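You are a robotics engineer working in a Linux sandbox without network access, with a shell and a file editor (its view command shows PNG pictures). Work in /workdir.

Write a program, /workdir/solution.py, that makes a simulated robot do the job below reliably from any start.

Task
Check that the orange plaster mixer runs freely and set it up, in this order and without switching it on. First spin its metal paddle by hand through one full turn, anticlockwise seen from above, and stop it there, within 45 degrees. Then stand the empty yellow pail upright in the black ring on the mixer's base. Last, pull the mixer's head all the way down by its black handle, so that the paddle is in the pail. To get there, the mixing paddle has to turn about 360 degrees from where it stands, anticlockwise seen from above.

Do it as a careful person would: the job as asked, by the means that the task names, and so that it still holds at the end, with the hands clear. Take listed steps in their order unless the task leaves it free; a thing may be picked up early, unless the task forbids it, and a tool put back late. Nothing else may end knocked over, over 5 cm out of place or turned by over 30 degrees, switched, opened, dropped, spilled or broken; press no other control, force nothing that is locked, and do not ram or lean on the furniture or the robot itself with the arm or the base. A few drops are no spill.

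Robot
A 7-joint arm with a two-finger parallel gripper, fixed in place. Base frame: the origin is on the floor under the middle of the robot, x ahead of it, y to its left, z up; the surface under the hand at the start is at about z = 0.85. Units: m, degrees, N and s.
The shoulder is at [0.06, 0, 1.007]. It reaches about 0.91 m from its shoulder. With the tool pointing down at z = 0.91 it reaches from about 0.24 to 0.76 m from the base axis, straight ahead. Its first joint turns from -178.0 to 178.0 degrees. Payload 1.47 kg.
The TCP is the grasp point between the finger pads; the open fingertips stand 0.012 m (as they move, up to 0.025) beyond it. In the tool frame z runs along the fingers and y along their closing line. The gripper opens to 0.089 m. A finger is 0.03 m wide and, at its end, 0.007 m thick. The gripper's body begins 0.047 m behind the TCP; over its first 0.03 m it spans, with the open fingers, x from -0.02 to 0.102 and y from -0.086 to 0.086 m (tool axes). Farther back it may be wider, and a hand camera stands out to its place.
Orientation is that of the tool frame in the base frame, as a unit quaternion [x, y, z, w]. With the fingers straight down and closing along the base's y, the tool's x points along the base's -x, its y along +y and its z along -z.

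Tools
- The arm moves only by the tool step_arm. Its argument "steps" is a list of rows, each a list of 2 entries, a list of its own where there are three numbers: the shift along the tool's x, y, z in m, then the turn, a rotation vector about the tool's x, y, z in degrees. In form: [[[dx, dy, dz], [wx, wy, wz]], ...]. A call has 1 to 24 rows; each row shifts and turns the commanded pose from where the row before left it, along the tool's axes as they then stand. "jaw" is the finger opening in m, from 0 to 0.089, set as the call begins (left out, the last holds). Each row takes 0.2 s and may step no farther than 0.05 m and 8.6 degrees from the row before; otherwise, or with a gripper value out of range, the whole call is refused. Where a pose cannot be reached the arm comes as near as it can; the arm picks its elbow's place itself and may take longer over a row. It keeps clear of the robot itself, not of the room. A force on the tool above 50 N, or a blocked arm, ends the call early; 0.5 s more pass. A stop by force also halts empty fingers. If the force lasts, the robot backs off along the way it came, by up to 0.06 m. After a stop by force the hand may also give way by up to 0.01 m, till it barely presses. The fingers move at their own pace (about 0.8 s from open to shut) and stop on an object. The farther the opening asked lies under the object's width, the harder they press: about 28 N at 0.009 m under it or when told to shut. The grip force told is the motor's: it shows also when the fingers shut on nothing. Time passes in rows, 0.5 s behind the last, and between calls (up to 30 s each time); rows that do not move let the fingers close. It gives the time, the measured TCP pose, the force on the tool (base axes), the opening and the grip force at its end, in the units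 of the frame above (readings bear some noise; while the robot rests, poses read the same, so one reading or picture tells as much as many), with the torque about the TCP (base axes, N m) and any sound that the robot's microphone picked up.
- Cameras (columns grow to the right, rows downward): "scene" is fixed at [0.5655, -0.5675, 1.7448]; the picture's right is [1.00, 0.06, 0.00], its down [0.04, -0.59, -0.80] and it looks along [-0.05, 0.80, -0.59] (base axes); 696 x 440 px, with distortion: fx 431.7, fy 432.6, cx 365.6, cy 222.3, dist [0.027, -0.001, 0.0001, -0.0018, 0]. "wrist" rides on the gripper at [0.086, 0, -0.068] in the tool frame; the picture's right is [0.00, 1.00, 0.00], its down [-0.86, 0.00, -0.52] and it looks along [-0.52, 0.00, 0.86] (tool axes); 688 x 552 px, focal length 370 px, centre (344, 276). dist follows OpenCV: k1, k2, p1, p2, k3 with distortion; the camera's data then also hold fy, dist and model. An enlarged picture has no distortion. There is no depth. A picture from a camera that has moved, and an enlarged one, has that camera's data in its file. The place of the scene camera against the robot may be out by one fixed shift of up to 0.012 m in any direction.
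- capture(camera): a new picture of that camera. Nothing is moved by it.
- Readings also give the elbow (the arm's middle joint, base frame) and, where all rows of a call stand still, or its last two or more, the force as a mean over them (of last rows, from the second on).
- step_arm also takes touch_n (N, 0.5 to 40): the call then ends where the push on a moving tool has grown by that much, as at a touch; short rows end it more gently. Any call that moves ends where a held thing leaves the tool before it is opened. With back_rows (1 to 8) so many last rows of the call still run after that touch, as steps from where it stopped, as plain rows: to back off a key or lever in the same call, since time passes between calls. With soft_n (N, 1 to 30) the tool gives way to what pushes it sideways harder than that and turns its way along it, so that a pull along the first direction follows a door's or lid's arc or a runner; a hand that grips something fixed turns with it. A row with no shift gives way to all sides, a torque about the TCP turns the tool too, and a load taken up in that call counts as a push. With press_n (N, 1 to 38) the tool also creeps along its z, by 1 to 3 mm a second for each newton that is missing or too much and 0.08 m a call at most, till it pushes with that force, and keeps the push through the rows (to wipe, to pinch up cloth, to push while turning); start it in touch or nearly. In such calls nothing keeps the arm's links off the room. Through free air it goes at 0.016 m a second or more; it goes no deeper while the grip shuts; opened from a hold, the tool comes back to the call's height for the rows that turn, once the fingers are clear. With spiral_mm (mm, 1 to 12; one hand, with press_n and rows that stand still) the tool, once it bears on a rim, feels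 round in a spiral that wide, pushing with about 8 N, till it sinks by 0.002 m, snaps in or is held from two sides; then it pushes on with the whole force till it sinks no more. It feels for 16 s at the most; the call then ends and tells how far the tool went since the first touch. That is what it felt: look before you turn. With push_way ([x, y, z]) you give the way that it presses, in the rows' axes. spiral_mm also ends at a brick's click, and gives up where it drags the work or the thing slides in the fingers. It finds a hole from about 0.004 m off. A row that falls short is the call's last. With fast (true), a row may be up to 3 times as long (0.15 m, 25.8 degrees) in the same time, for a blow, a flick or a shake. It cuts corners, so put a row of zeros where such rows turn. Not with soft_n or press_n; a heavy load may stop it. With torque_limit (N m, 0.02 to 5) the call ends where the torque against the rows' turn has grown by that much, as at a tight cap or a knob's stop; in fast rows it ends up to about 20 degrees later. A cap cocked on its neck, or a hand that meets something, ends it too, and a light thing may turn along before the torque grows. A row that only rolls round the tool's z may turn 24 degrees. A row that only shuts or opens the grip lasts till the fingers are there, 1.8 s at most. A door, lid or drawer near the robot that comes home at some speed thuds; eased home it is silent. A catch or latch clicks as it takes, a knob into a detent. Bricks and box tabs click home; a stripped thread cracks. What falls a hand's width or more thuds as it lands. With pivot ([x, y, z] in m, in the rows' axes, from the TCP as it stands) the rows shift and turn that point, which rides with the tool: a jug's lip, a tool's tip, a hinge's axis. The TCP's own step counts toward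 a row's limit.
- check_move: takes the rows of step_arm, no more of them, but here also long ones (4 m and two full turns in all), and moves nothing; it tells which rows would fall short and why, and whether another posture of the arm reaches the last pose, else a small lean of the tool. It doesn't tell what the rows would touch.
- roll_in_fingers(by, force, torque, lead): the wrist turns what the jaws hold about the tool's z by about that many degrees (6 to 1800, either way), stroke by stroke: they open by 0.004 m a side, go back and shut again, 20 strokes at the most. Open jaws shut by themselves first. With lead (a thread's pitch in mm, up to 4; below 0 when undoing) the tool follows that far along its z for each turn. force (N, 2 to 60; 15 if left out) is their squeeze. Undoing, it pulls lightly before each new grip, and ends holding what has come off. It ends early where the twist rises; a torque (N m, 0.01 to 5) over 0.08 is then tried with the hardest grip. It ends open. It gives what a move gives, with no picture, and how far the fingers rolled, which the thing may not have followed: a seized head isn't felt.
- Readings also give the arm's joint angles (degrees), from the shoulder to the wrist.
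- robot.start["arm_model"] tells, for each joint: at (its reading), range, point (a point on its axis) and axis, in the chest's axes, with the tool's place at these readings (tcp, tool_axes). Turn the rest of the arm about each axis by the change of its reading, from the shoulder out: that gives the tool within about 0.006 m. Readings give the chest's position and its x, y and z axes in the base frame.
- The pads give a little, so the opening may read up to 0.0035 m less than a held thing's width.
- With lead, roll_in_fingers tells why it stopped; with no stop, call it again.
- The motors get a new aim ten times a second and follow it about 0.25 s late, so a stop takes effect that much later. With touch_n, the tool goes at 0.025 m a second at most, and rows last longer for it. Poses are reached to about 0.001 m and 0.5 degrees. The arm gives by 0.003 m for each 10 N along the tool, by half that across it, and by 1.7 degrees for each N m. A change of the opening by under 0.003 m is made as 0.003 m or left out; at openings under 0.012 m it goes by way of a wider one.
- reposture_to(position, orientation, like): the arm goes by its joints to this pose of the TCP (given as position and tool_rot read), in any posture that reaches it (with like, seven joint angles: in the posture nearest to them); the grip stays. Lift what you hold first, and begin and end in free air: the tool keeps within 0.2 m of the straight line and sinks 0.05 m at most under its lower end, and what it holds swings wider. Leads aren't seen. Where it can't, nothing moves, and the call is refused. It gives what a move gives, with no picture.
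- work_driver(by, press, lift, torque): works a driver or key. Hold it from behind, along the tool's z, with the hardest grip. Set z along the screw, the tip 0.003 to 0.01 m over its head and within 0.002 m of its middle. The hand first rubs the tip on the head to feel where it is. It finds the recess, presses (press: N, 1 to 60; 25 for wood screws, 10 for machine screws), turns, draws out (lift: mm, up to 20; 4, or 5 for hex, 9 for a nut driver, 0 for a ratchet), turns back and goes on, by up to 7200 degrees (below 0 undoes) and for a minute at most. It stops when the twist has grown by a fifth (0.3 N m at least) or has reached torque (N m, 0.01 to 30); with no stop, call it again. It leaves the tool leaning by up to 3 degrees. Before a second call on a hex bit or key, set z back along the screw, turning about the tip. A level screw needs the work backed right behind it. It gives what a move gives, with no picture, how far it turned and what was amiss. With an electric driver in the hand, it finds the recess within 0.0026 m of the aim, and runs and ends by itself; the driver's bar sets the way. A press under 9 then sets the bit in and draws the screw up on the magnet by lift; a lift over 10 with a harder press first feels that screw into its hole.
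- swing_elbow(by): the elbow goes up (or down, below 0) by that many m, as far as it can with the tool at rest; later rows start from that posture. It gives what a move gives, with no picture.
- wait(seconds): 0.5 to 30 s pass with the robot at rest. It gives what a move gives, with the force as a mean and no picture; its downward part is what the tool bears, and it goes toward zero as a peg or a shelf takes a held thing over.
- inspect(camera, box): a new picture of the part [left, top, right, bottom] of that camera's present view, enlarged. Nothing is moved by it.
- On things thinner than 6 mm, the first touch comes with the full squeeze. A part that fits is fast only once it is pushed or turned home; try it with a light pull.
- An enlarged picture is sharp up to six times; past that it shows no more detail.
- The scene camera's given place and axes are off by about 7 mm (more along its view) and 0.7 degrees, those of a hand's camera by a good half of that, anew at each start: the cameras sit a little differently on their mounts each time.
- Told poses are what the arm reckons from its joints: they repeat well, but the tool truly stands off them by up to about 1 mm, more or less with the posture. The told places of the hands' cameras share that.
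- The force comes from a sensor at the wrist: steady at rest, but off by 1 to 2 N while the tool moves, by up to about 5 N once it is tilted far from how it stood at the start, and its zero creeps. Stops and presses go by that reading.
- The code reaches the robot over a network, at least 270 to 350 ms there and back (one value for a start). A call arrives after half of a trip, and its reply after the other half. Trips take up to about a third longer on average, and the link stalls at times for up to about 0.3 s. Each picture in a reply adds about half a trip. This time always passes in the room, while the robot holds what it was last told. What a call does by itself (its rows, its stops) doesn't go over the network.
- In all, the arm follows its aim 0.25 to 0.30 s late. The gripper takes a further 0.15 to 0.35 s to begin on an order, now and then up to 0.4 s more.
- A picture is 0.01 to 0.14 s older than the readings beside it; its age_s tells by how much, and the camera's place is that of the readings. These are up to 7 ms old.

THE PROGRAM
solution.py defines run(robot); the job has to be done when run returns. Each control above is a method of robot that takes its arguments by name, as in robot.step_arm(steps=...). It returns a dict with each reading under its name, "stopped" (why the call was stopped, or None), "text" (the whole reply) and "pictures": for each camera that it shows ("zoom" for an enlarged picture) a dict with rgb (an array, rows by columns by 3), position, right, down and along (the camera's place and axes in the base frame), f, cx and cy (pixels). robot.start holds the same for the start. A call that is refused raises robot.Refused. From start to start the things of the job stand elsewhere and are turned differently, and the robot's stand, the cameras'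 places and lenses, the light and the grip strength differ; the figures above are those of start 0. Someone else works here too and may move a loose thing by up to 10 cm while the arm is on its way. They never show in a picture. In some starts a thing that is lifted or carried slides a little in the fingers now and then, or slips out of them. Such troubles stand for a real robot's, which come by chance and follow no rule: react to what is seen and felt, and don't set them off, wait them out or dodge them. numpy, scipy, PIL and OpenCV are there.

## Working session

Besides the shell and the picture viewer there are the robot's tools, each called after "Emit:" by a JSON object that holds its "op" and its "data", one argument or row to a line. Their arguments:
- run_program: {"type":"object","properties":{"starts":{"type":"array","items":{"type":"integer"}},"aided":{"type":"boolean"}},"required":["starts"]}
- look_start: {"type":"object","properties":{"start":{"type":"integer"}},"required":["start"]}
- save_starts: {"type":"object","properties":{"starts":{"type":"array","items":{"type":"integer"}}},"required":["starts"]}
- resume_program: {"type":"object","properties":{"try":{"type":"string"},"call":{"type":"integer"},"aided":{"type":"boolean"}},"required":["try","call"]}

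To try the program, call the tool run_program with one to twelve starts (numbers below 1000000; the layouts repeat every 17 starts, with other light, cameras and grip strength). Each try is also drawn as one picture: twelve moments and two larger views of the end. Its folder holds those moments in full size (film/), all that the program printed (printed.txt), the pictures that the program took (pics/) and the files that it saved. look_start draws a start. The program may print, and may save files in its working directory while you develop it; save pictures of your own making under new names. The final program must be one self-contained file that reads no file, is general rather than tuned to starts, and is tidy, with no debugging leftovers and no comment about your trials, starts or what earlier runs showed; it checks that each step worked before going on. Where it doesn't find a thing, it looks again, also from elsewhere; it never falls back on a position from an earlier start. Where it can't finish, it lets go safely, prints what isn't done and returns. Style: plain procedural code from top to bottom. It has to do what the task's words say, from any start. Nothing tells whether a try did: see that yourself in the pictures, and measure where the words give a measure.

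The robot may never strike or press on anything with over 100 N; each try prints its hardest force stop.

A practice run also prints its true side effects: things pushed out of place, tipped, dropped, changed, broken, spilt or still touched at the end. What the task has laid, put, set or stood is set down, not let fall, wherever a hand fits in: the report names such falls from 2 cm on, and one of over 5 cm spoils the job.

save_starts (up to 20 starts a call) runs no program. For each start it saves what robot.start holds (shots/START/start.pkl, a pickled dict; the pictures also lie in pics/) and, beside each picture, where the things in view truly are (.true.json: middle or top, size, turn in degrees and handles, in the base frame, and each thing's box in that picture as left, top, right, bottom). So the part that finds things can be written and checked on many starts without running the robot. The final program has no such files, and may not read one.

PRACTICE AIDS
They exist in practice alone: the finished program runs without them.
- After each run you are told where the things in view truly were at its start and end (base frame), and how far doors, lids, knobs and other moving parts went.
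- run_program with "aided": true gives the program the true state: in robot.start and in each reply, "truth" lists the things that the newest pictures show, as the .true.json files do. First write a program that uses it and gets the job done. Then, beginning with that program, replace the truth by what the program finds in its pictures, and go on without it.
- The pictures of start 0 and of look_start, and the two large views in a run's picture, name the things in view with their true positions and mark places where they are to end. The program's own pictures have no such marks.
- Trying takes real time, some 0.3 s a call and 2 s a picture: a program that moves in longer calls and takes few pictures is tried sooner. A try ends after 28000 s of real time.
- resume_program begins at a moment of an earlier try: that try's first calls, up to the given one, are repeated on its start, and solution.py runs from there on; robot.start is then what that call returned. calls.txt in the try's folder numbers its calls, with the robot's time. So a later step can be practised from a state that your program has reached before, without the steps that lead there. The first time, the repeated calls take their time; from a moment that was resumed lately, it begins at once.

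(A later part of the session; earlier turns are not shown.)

```bash
cd /workdir; ls runs | tail -12; for s in 1 3 4 5 6 7; do echo "== $s"; grep -v "push_wing\|move wing_angle\|SPOT\|jaw" runs/010_start$s/trace.txt | grep "CAL\|PAIL\|swing\|spin_paddle\|False\|reach\|HANDLE" | sed 's/array//; s/  */ /g' | cut -c1-150; done
```

```text
006_start2
006_start4
006_start8
009_start0
009_start11
009_start4
010_start1
010_start3
010_start4
010_start5
010_start6
010_start7
== 1
 swing 5.7 [-0.2095 -0. 0.2495] [24, -50, -12, 150, -30, 37, 28] [0.0, -0.4, 0.0] 0.0888 0.1 
CAL [0.6694 0.0495 0.8697] 0.0 [-0.6 -0.5 -0.3] [-0.3 2.3 -6.5 -8.7 -2.6 -0.7]
 move spin_paddle<<module> 72.6 True [-0.1502 -0.0664 0.2884] [29, -21, -56, 146, -72, -47, 34] [0.6, -0.4, 0.1] 0.06 0.1 
 swing 75.8 [-2.104e-01 -2.000e-04 2.500e-01] [-11, -48, 15, 149, 28, 35, -23] [0.4, -0.2, 0.0] 0.06 0.0 
PAIL see_pail<inspect_pail [-71. 276.3 -19.2] lean 0.2 ('err', ([-0.3, -0.2, 0.4]), 0)
PAIL see_pail<grip_pail [-71. 276.2 -19.4] lean 0.2 ('err', ([-0.5, -0. , 0.2]), 0)
PAIL held_pail<grip_pail [-73.7 280.7 -17.7] lean 0.1 ('err', ([-1.1, 0.2, 2. ]), 0)
PAIL see_pail<inspect_pail [-71.1 282.5 -19.2] lean 0.2 ('err', ([-0.5, 0.1, 0.4]), 0)
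PAIL see_pail<grip_pail [-71.4 282.5 -19.3] lean 0.1 ('err', ([-1. , 0.2, 0.3]), 0)
PAIL held_pail<grip_pail [-70.6 286.3 -16.9] lean 0.8 ('err', ([-1.7, -0.4, 1.7]), 1)
PAIL held_pail<carry [-69.7 286.5 23.4] lean 0.3 ('err', ([-1.6, 0.2, 1.1]), 0)
PAIL held_pail<carry [-71.2 200. 23.2] lean 0.1 ('err', ([-1.7, -0.6, 1.9]), 0)
PAIL held_pail<carry [ 1.7 -0.5 21.6] lean 0.4 ('err', ([-0.6, -0.5, 0.3]), 0)
PAIL held_pail<carry [ 0.1 -0. 17.4] lean 0.2 ('err', ([-0.5, 0.2, -0.9]), 0)
 move carry<bring_to_ring 121.5 False [-0.0566 0.0502 0.1326] [-14, -1, 20, 123, 37, 32, -67] [0.1, -0.1, 0.2] 0.0041 25.8 stopped in row 7: the force
PAIL held_pail<carry [-0. 0. 0.] lean 0.2 ('err', ([-0.3, -0.4, -0.3]), 0)
PAIL see_pail<inspect_pail [-0.6 0. 0.6] lean 0.2 ('err', ([-0.9, -0.4, 0.2]), 0)
 swing 134.2 [-2.495e-01 2.000e-04 4.606e-01] [5, -47, 4, 119, -5, 57, 100] [0.2, -0.1, 0.0] 0.0547 0.1 
HANDLE 0.47500000000000003
 move lower_head<<module> 151.3 False [-0.1109 0.0004 0.2362] [-2, -26, 8, 144, -10, 8, 105] [0.9, -0.1, 1.4] 0.0197 27.7 stopped in row 11: the force
HANDLE 0.2342201143325773
== 3
 swing 5.9 [-2.103e-01 1.000e-04 2.500e-01] [57, -50, 6, 151, -12, 36, 24] [0.2, 0.2, -0.3] 0.0888 0.0 
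CAL [0.4045 0.4727 0.8695] 45.0 [ 1.5 -1.3 -0.5] [4.1 1.8 6.9 0. 2.8 0. ]
 move spin_paddle<<module> 75.9 True [-0.1496 -0.0672 0.288 ] [55, -25, -35, 155, -66, -47, 33] [0.5, 0.4, -0.4] 0.0596 0.1 
 swing 78.6 [-0.2103 -0.0004 0.2502] [66, -52, -5, 153, -14, 36, 15] [0.0, 0.3, 0.0] 0.0596 0.0 
PAIL see_pail<inspect_pail [-230.6 220.9 -19.5] lean 0.2 ('err', ([ 1.5, -0.1, -0. ]), 0)
PAIL see_pail<grip_pail [-230.6 220.8 -19.7] lean 0.1 ('err', ([ 1.2, -0.2, -0.2]), 0)
PAIL held_pail<grip_pail [-233.5 223. -17.8] lean 0.1 ('err', ([ 0.7, -0.9, 1.6]), 0)
PAIL held_pail<carry [-232.5 223.3 22.1] lean 0.1 ('err', ([ 0.3, -0.7, 0.6]), 0)
PAIL held_pail<carry [-234.6 199.9 22.9] lean 0.2 ('err', ([ 0.3, -0.6, 0.4]), 0)
PAIL held_pail<carry [ 1.5 0.8 24. ] lean 0.2 ('err', ([ 1.7, -0.7, -0.5]), 0)
PAIL held_pail<carry [-0.2 -0.3 17. ] lean 0.2 ('err', ([ 0.8, -0.6, -0.5]), 0)
 move carry<bring_to_ring 106.0 False [-0.0548 0.0542 0.1336] [100, -8, -42, 131, 23, 24, -52] [-0.3, 0.0, -0.2] 0.0036 25.9 stopped in row 7: the for
PAIL held_pail<carry [-0.3 0.5 0.7] lean 0.2 ('err', ([ 1.1, -1. , 0.2]), 0)
PAIL see_pail<inspect_pail [-0.1 -0.2 0.4] lean 0.1 ('err', ([ 1.4, -1.6, -0.1]), 0)
 swing 118.5 [-2.498e-01 -2.000e-04 4.606e-01] [56, -50, 7, 120, -10, 61, 109] [0.1, 0.3, -0.8] 0.0548 0.1 
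HANDLE 0.47650000000000003
 move lower_head<<module> 133.3 False [-0.1103 0.0006 0.2639] [48, -32, 8, 144, -18, 17, 117] [5.3, 1.1, 9.8] 0.0195 28.5 
 move lower_head<<module> 136.5 False [-0.1106 0.0009 0.2364] [45, -31, 10, 147, -19, 12, 118] [1.4, 0.4, 1.0] 0.0195 28.0 stopped in row 12: the forc
HANDLE 0.23390964813375578
== 4
 swing 5.9 [-0.2098 0.0004 0.2499] [58, -53, 7, 152, -13, 38, 27] [-0.6, -0.6, 0.4] 0.089 0.1 
CAL [0.4032 0.4741 0.8697] 46.5 [ 0.2 0.1 -0.3] [ -0.1 7.1 -10.6 -1.5 3.3 6.5]
 move spin_paddle<<module> 75.4 True [-0.1496 -0.0669 0.2877] [66, -28, -45, 154, -70, -44, 32] [-0.8, -2.0, 1.8] 0.0605 0.0 
 swing 78.1 [-0.2102 0.0003 0.2501] [67, -53, -7, 153, -15, 35, 13] [-0.6, -0.9, 0.6] 0.0605 0.3 
PAIL see_pail<inspect_pail [-162.7 265.6 -19.7] lean 0.1 ('err', ([ 0.5, 1. , -0. ]), 0)
PAIL see_pail<grip_pail [-162.9 265.7 -19.9] lean 0.3 ('err', ([-0. , 1. , -0.2]), 0)
PAIL held_pail<grip_pail [-158.9 269.6 -15.6] lean 2.1 ('err', ([-1.2, -0.5, 2. ]), 2)
PAIL held_pail<carry [-159.6 269. 22.8] lean 0.4 ('err', ([-0.9, 0. , 1.5]), 0)
PAIL held_pail<carry [-158.3 199.9 22.7] lean 0.3 ('err', ([-0.9, -0.5, 1.4]), 0)
PAIL held_pail<carry [ 3. 3.3 18.8] lean 1.4 ('err', ([-0.2, 0.9, -0.5]), 2)
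PAIL held_pail<carry [-1.1 0.5 17.7] lean 0.2 ('err', ([-0.6, 0.8, -0.6]), 0)
 move carry<bring_to_ring 105.6 False [-0.0567 0.0496 0.1337] [97, -7, -39, 129, 23, 29, -54] [-0.7, -1.1, 0.8] 0.0064 25.6 stopped in row 7: the forc
PAIL held_pail<carry [ 0.2 0.1 -0.5] lean 0.2 ('err', ([-0.7, 0.6, -0.8]), 0)
PAIL see_pail<inspect_pail [-0.4 0.1 0.5] lean 0.3 ('err', ([-0.9, 0.2, 0.2]), 0)
 swing 118.5 [-2.502e-01 4.000e-04 4.601e-01] [56, -51, 6, 120, -9, 60, 107] [-0.8, -0.7, 0.4] 0.0547 0.0 
HANDLE 0.47450000000000003
 move lower_head<<module> 133.2 False [-1.107e-01 1.000e-04 2.633e-01] [48, -32, 8, 145, -14, 15, 112] [2.7, 2.1, 10.9] 0.0195 26.1 
 move lower_head<<module> 136.6 False [-1.107e-01 -1.000e-04 2.352e-01] [47, -31, 8, 148, -17, 11, 114] [-0.4, -1.2, 0.8] 0.0195 25.9 stopped in row 1
HANDLE 0.2341984139113598
== 5
 swing 5.5 [-0.2103 -0.0004 0.2502] [15, -37, -6, 144, -22, 30, 24] [-0.7, 0.1, 0.8] 0.0889 0.1 
CAL [0.7199 0.0503 0.8689] 0.0 [-0.1 0.3 -1.1] [ 0.9 2.8 7.5 -2.7 8.4 -5.7]
 move spin_paddle<<module> 73.7 True [-0.1491 -0.067 0.2881] [77, -69, -56, 144, 51, -25, -101] [-1.4, -0.7, 3.8] 0.0601 0.1 
 swing 76.4 [-2.099e-01 2.000e-04 2.495e-01] [-6, -35, 11, 143, 20, 28, -19] [-0.9, 0.4, 1.5] 0.0601 0.1 
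PAIL see_pail<inspect_pail [-69.4 271.6 -19.5] lean 0.2 ('err', ([-0.3, -0.1, -0.5]), 0)
PAIL see_pail<grip_pail [ -0.7 291.4 -19.7] lean 0.4 ('err', ([-26.4, -6.5, -0.8]), 0)
PAIL see_pail<grip_pail [ 26.2 298.3 -19.2] lean 0.3 ('err', ([ 0.5, 0.4, -0.3]), 0)
PAIL see_pail<grip_pail [ 26.4 298.1 -19.8] lean 0.2 ('err', ([ 0.5, 0.4, -0.9]), 0)
PAIL held_pail<grip_pail [ 27.2 303.8 -18.9] lean 0.2 ('err', ([-0.8, 0.9, -0.9]), 0)
PAIL held_pail<carry [ 28.2 304.3 23.2] lean 0.4 ('err', ([-0.5, 0.6, -0.9]), 1)
PAIL held_pail<carry [-69.8 199.6 24.1] lean 0.1 ('err', ([-1., 1., -0.]), 1)
PAIL held_pail<carry [ 1.1 0.1 21. ] lean 0.2 ('err', ([ 0.1, 0.6, -1. ]), 0)
PAIL held_pail<carry [-1.1 0.1 18.2] lean 0.3 ('err', ([-0.9, 0.4, -0.9]), 0)
 move carry<bring_to_ring 108.0 False [-0.0565 0.0507 0.1333] [-12, 9, 19, 113, 29, 32, -62] [-0.6, -0.8, 2.0] 0.0047 26.0 stopped in row 7: the force
PAIL held_pail<carry [-0.3 0.2 0.6] lean 0.2 ('err', ([-0.2, 0.5, -0.5]), 0)
PAIL see_pail<inspect_pail [-0.4 0.6 0.5] lean 0.2 ('err', ([-0.2, 0.8, -0.5]), 0)
 swing 121.1 [-2.503e-01 -2.000e-04 4.608e-01] [5, -39, 3, 115, -6, 52, 100] [-0.7, 0.1, 1.1] 0.0549 0.0 
HANDLE 0.47700000000000004
 move lower_head<<module> 135.4 False [-0.112 -0.0004 0.265 ] [-3, -17, 7, 132, -12, 11, 106] [-2.3, -2.9, 10.6] 0.0195 28.1 
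 move lower_head<<module> 138.6 False [-1.113e-01 -2.000e-04 2.372e-01] [-4, -15, 8, 136, -13, 7, 107] [-1.1, -0.3, 1.4] 0.0195 27.8 stopped in row 12
HANDLE 0.23478817909299074
== 6
 swing 5.8 [-0.2103 -0. 0.2497] [10, -44, 7, 148, -13, 33, 26] [0.1, -0.1, 0.4] 0.0888 0.0 
CAL [0.6696 0.1001 0.8695] 2.0 [-0.4 0.1 -0.5] [-0.6 -1.9 -7.7 -1.1 3. -2.9]
 move spin_paddle<<module> 75.4 True [-0.1506 -0.0664 0.2895] [53, -46, -62, 156, -41, -24, -5] [0.1, -0.3, 0.4] 0.0599 0.0 
 swing 78.1 [-0.2103 0.0004 0.2502] [-9, -47, 19, 148, 28, 34, -19] [0.0, -0.5, 0.6] 0.0599 0.0 
PAIL see_pail<inspect_pail [-72.5 302.4 -19.8] lean 0.2 ('err', ([-0.3, 0.1, -0.3]), 0)
PAIL see_pail<grip_pail [-72.6 303.4 -19.4] lean 0.1 ('err', ([-0.5, 0.9, 0.1]), 0)
PAIL held_pail<grip_pail [-71. 306.1 -18.7] lean 1.1 ('err', ([-1.1, 0.5, -1.2]), 1)
PAIL held_pail<carry [-71.2 305.8 22.4] lean 0.2 ('err', ([-0.3, 0.6, -1.1]), 0)
PAIL held_pail<carry [-67.7 203.5 22.5] lean 2.2 ('err', ([-1. , 0.9, -0. ]), 2)
PAIL held_pail<carry [ 1.4 -0.1 21.6] lean 0.1 ('err', ([-1. , 1. , 0.1]), 0)
PAIL held_pail<carry [-0.1 1.1 17.3] lean 0.0 ('err', ([-0.5, 1.2, -0.2]), 0)
 move carry<bring_to_ring 104.7 False [-0.0557 0.0516 0.1356] [-20, 1, 32, 121, 28, 32, -57] [-0.3, -0.4, 0.6] 0.0081 28.0 stopped in row 7: the force
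PAIL held_pail<carry [ 0.2 -0.1 0.3] lean 0.1 ('err', ([-1.2, 1.2, -0.2]), 0)
PAIL see_pail<inspect_pail [-0.5 -0.6 0.4] lean 0.4 ('err', ([-0.5, 0.8, -0.1]), 0)
 swing 117.6 [-2.499e-01 2.000e-04 4.601e-01] [9, -46, 6, 118, -8, 56, 105] [-0.1, -0.4, 0.4] 0.0543 0.0 
HANDLE 0.47450000000000003
 move lower_head<<module> 131.7 False [-0.1104 0.0003 0.2635] [2, -26, 9, 140, -15, 13, 112] [7.0, 3.6, 10.8] 0.0197 28.0 
 move lower_head<<module> 135.1 False [-0.1102 0.0004 0.2354] [-1, -24, 11, 143, -16, 9, 114] [0.2, 0.2, 0.9] 0.0197 28.3 stopped in row 13: the force
HANDLE 0.23449681914556933
== 7
 swing 5.5 [-0.2098 0.0004 0.2502] [11, -60, 0, 156, -11, 41, 15] [-1.3, -0.2, 0.4] 0.0888 0.0 
CAL [0.6205 0.0489 0.8684] 0.0 [ 0.5 -1.1 -1.6] [-1.1 2.4 -1.2 -1.3 7.3 3. ]
 move spin_paddle<<module> 73.7 True [-0.1493 -0.0671 0.2885] [14, -28, -47, 152, -80, -48, 39] [-1.1, -0.1, 0.7] 0.0605 0.1 
 swing 76.6 [-0.21 -0. 0.2494] [6, -59, 1, 156, 5, 38, -6] [-0.7, -0.5, 0.2] 0.0605 0.1 
PAIL see_pail<inspect_pail [-165.5 254.4 -20.2] lean 0.2 ('err', ([ 1.3, -0.5, -1.8]), 0)
PAIL see_pail<grip_pail [-87.9 250.6 -19.5] lean 0.4 ('err', ([ 0.1, 0.4, -1.1]), 0)
PAIL see_pail<grip_pail [-87.4 250.5 -19.6] lean 0.2 ('err', ([ 0.3, 0.6, -1.2]), 0)
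PAIL held_pail<grip_pail [-87.4 255.1 -17.5] lean 0.8 ('err', ([-0.6, 0.8, -0.1]), 1)
PAIL held_pail<carry [-87.3 253.8 24.7] lean 0.6 ('err', ([-1.3, 0.4, 0.1]), 1)
PAIL held_pail<carry [-86.8 199.8 20.7] lean 0.2 ('err', ([-0.3, -0.1, -0.9]), 0)
PAIL held_pail<carry [ 0.7 -0.1 21.4] lean 0.2 ('err', ([ 0.3, 0.1, -2.2]), 0)
PAIL held_pail<carry [ 0.5 -0.5 17.6] lean 0.3 ('err', ([ 0.7, 0.3, -2. ]), 1)
 move carry<bring_to_ring 104.1 False [-0.0565 0.052 0.1335] [23, -10, -16, 133, 32, 30, -63] [-0.5, -0.3, 0.5] 0.0092 27.8 stopped in row 7: the forc
PAIL held_pail<carry [ 0.5 0.5 -0.3] lean 0.3 ('err', ([ 0.1, 0.7, -1.9]), 0)
PAIL see_pail<inspect_pail [-0.6 0.2 0.3] lean 0.5 ('err', ([ 0.6, -0.7, -1.3]), 0)
 swing 116.5 [-2.501e-01 -3.000e-04 4.606e-01] [9, -55, 3, 122, -8, 62, 102] [-1.1, -0.3, 0.2] 0.0545 0.0 
HANDLE 0.47550000000000003
 move lower_head<<module> 130.5 False [-1.114e-01 2.000e-04 2.633e-01] [3, -38, 3, 148, -12, 17, 107] [3.6, -3.0, 10.4] 0.0196 27.8 
 move lower_head<<module> 133.6 False [-0.1113 0.0004 0.2366] [2, -37, 4, 152, -12, 12, 107] [-0.6, -0.5, 1.0] 0.0196 28.0 stopped in row 12: the forc
HANDLE 0.2350983633984481
```

View /workdir/runs/010_start1/film.png

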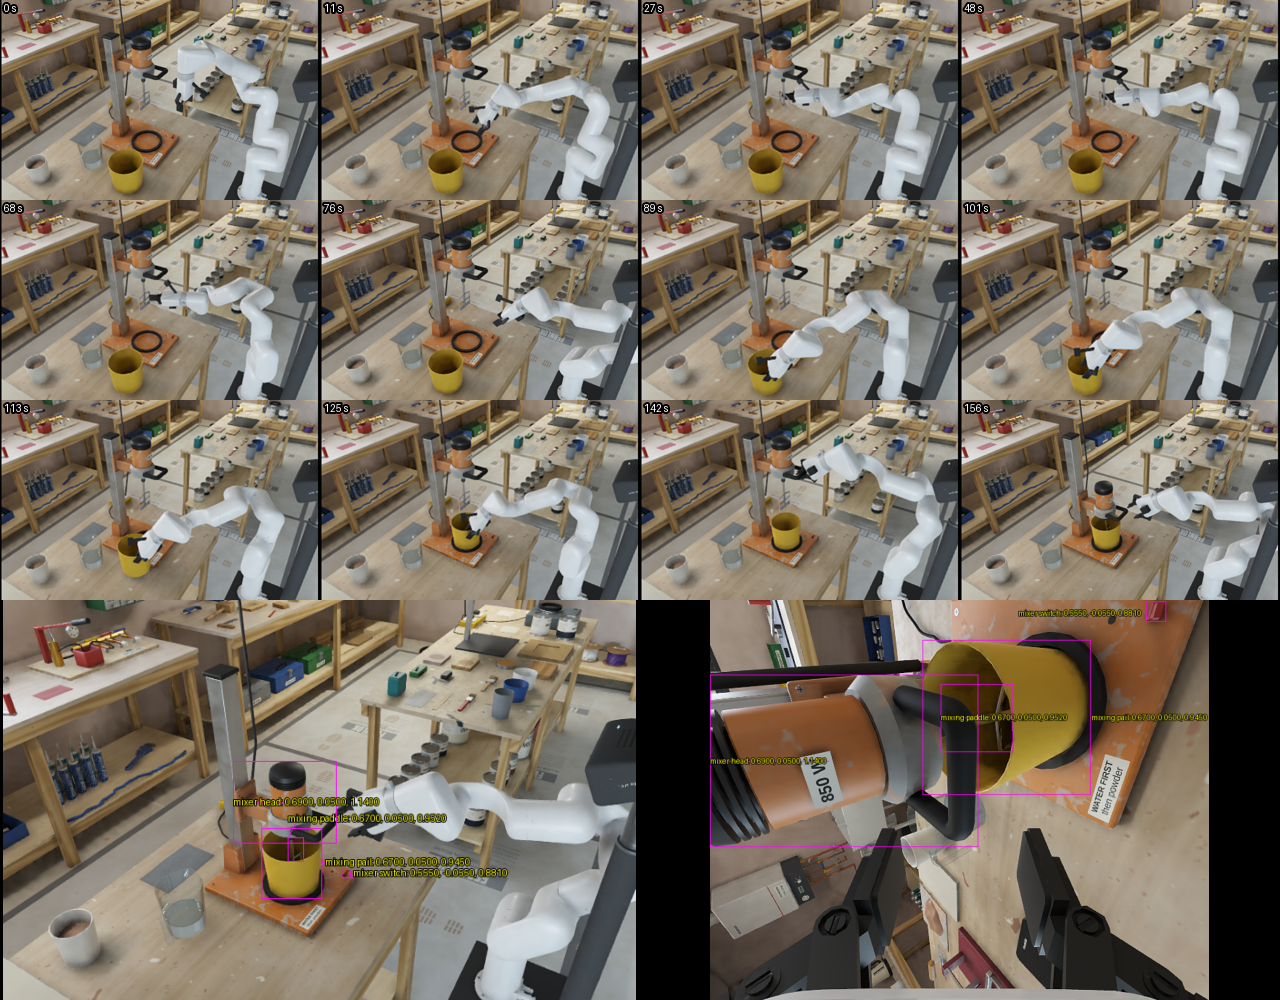

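```bash
cd /workdir; grep -n -A12 "jaw.* 0.0 .*0.11" runs/010_start1/trace.txt | head -40 | cut -c1-260; for s in 3 4 5 6 7; do grep "carry<bring\|jaw.* 0.0 .*0.11" runs/010_start$s/trace.txt | sed 's/.*\] \([0-9.]*\) \([0-9.]*\).*/\1/' | tr '\n' ' '; echo; done
```

```text
45:   jaw 90.3 0.0 [-0.1269  0.3338  0.1128] [5, 10, 34, 119, -17, 18, 4] [0.1, -0.4, 0.2] 0.0043 26.7  
46-PAIL held_pail<grip_pail [-73.7 280.7 -17.7] lean 0.1 ('err', array([-1.1,  0.2,  2. ]), 0)
47-   move carry<bring_to_ring 92.5 True [-0.1265  0.3338  0.154 ] [3, 7, 36, 116, -10, 24, -1] [0.2, 0.0, -1.6] 0.0089 2.1  
48-   jaw 95.6 0.04 [-0.1266  0.3339  0.1536] [3, 7, 36, 116, -11, 24, -1] [0.1, -0.2, -0.1] 0.0401 0.1  
49-   move place_pail<<module> 96.7 True [-0.1272  0.3339  0.1898] [2, 4, 37, 112, -7, 29, -3] [0.1, -0.5, -0.3] 0.0401 0.1  
50-   move inspect_pail<place_pail 98.4 True [-0.1104  0.2365  0.2304] [-4, -5, 31, 112, 13, 41, -20] [0.6, 0.0, 0.1] 0.06 0.0  
51-SPOT [-0.07   0.283 -0.02 ] 0.96
52-PAIL see_pail<inspect_pail [-71.1 282.5 -19.2] lean 0.2 ('err', array([-0.5,  0.1,  0.4]), 0)
53-   move grip_pail<place_pail 100.8 True [-0.127   0.3398  0.1692] [4, 6, 36, 114, -10, 26, -1] [0.0, -0.3, 0.5] 0.06 0.0  
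54-SPOT [-0.071  0.289 -0.02 ] 0.64
55-PAIL see_pail<grip_pail [-71.4 282.5 -19.3] lean 0.1 ('err', array([-1. ,  0.2,  0.3]), 0)
56-   move grip_pail<place_pail 104.5 True [-0.127   0.3381  0.1122] [2, 11, 37, 118, -20, 18, 6] [0.0, 0.4, 0.1] 0.06 0.1  
57:   jaw 107.8 0.0 [-0.1272  0.3383  0.1124] [2, 11, 37, 118, -19, 18, 6] [0.3, -0.2, 0.3] 0.0041 25.6  
58-PAIL held_pail<grip_pail [-70.6 286.3 -16.9] lean 0.8 ('err', array([-1.7, -0.4,  1.7]), 1)
59-   move carry<bring_to_ring 110.1 True [-0.1265  0.3366  0.1538] [-1, 8, 40, 116, -10, 24, 0] [0.0, 0.0, -1.3] 0.0041 25.7  
60-PAIL held_pail<carry [-69.7 286.5  23.4] lean 0.3 ('err', array([-1.6,  0.2,  1.1]), 0)
61-   move carry<bring_to_ring 112.7 True [-0.1268  0.2502  0.154 ] [-7, -4, 38, 126, 18, 24, -29] [0.0, -0.1, -1.1] 0.0041 25.6  
62-PAIL held_pail<carry [-71.2 200.   23.2] lean 0.1 ('err', array([-1.7, -0.6,  1.9]), 0)
63-   move carry<bring_to_ring 116.6 True [-0.0545  0.0504  0.1538] [-14, -2, 20, 121, 34, 35, -64] [0.5, -0.2, -1.6] 0.0041 25.7  
64-PAIL held_pail<carry [ 1.7 -0.5 21.6] lean 0.4 ('err', array([-0.6, -0.5,  0.3]), 0)
65-   move carry<bring_to_ring 118.5 True [-0.057   0.0495  0.1496] [-14, -2, 20, 122, 36, 35, -66] [0.0, -0.3, -1.4] 0.0041 25.8  
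66-PAIL held_pail<carry [ 0.1 -0.  17.4] lean 0.2 ('err', array([-0.5,  0.2, -0.9]), 0)
67-   move carry<bring_to_ring 121.5 False [-0.0566  0.0502  0.1326] [-14, -1, 20, 123, 37, 32, -67] [0.1, -0.1, 0.2] 0.0041 25.8 stopped in row 7: the force on the tool changed by as much as was asked; the commanded pose now lies on the row's line, as far alo
68-PAIL held_pail<carry [-0.  0.  0.] lean 0.2 ('err', array([-0.3, -0.4, -0.3]), 0)
69-   jaw 125.1 0.04 [-0.0565  0.0502  0.1326] [-14, -1, 20, 123, 37, 32, -67] [0.0, -0.1, 0.1] 0.0401 0.2  
--
79:   jaw 143.6 0.0 [-0.1111  0.0006  0.4764] [2, -22, 4, 102, -6, 49, 98] [2.1, -0.4, 3.0] 0.0197 28.0  
80-   move lower_head<<module> 148.3 True [-0.1111  0.0005  0.2626] [-1, -27, 6, 141, -9, 13, 104] [2.6, -3.1, 10.4] 0.0197 28.0  
81-   move lower_head<<module> 151.3 False [-0.1109  0.0004  0.2362] [-2, -26, 8, 144, -10, 8, 105] [0.9, -0.1, 1.4] 0.0197 27.7 stopped in row 11: the force on the tool changed by as much as was asked; the commanded pose now lies on the row's line, as far alo
82-   jaw 154.2 0.055 [-0.1109  0.0004  0.2362] [-2, -26, 7, 144, -10, 8, 104] [0.1, -0.2, 0.3] 0.0552 0.0  
83-   move lower_head<<module> 155.8 True [-1.815e-01  1.000e-04  2.910e-01] [2, -43, 5, 146, -6, 25, 102] [0.1, 0.0, 0.1] 0.0552 0.1  
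84-HANDLE 0.2342201143325773
0.0036 0.0036 0.0036 0.0036 0.0036 0.0036 0.0195 
0.009 0.009 0.009 0.0064 0.0064 0.0064 
0.0047 0.0047 0.0047 0.0047 0.0047 0.0047 0.0195 
0.0097 0.0097 0.0081 0.0081 0.0081 0.0081 
0.0092 0.0092 0.0092 0.0092 0.0092 0.0092 0.0196 
```

```bash
cd /workdir; sed -n 44,60p runs/010_start1/calls.txt | cut -c1-160; cat > solution.py <<'EOF'
def run(robot):
    print(robot.start["text"])
    still = [[0, 0, 0], [0, 0, 0]]
    for i in range(4):
        r = robot.step_arm(steps=[still] * 2)
        t = [t for t in robot.capture(camera="wrist")["truth"] if t["name"] == "mixing pail"]
        print(r["time_s"], r["opening"], r["gripper_force"], r["force"], r["stopped"], t and (t[0]["centre"], t[0]["tilt"]))
EOF
```

```text
44 82.0 s step_arm
45 82.3 s capture
46 86.5 s step_arm
47 89.1 s step_arm
48 90.3 s step_arm
49 90.7 s capture
50 92.5 s step_arm
51 94.4 s step_arm
52 95.6 s step_arm
53 96.7 s step_arm
54 98.4 s step_arm
55 98.7 s capture
56 100.8 s step_arm
57 101.1 s capture
58 104.5 s step_arm
59 106.6 s step_arm
60 107.8 s step_arm
```

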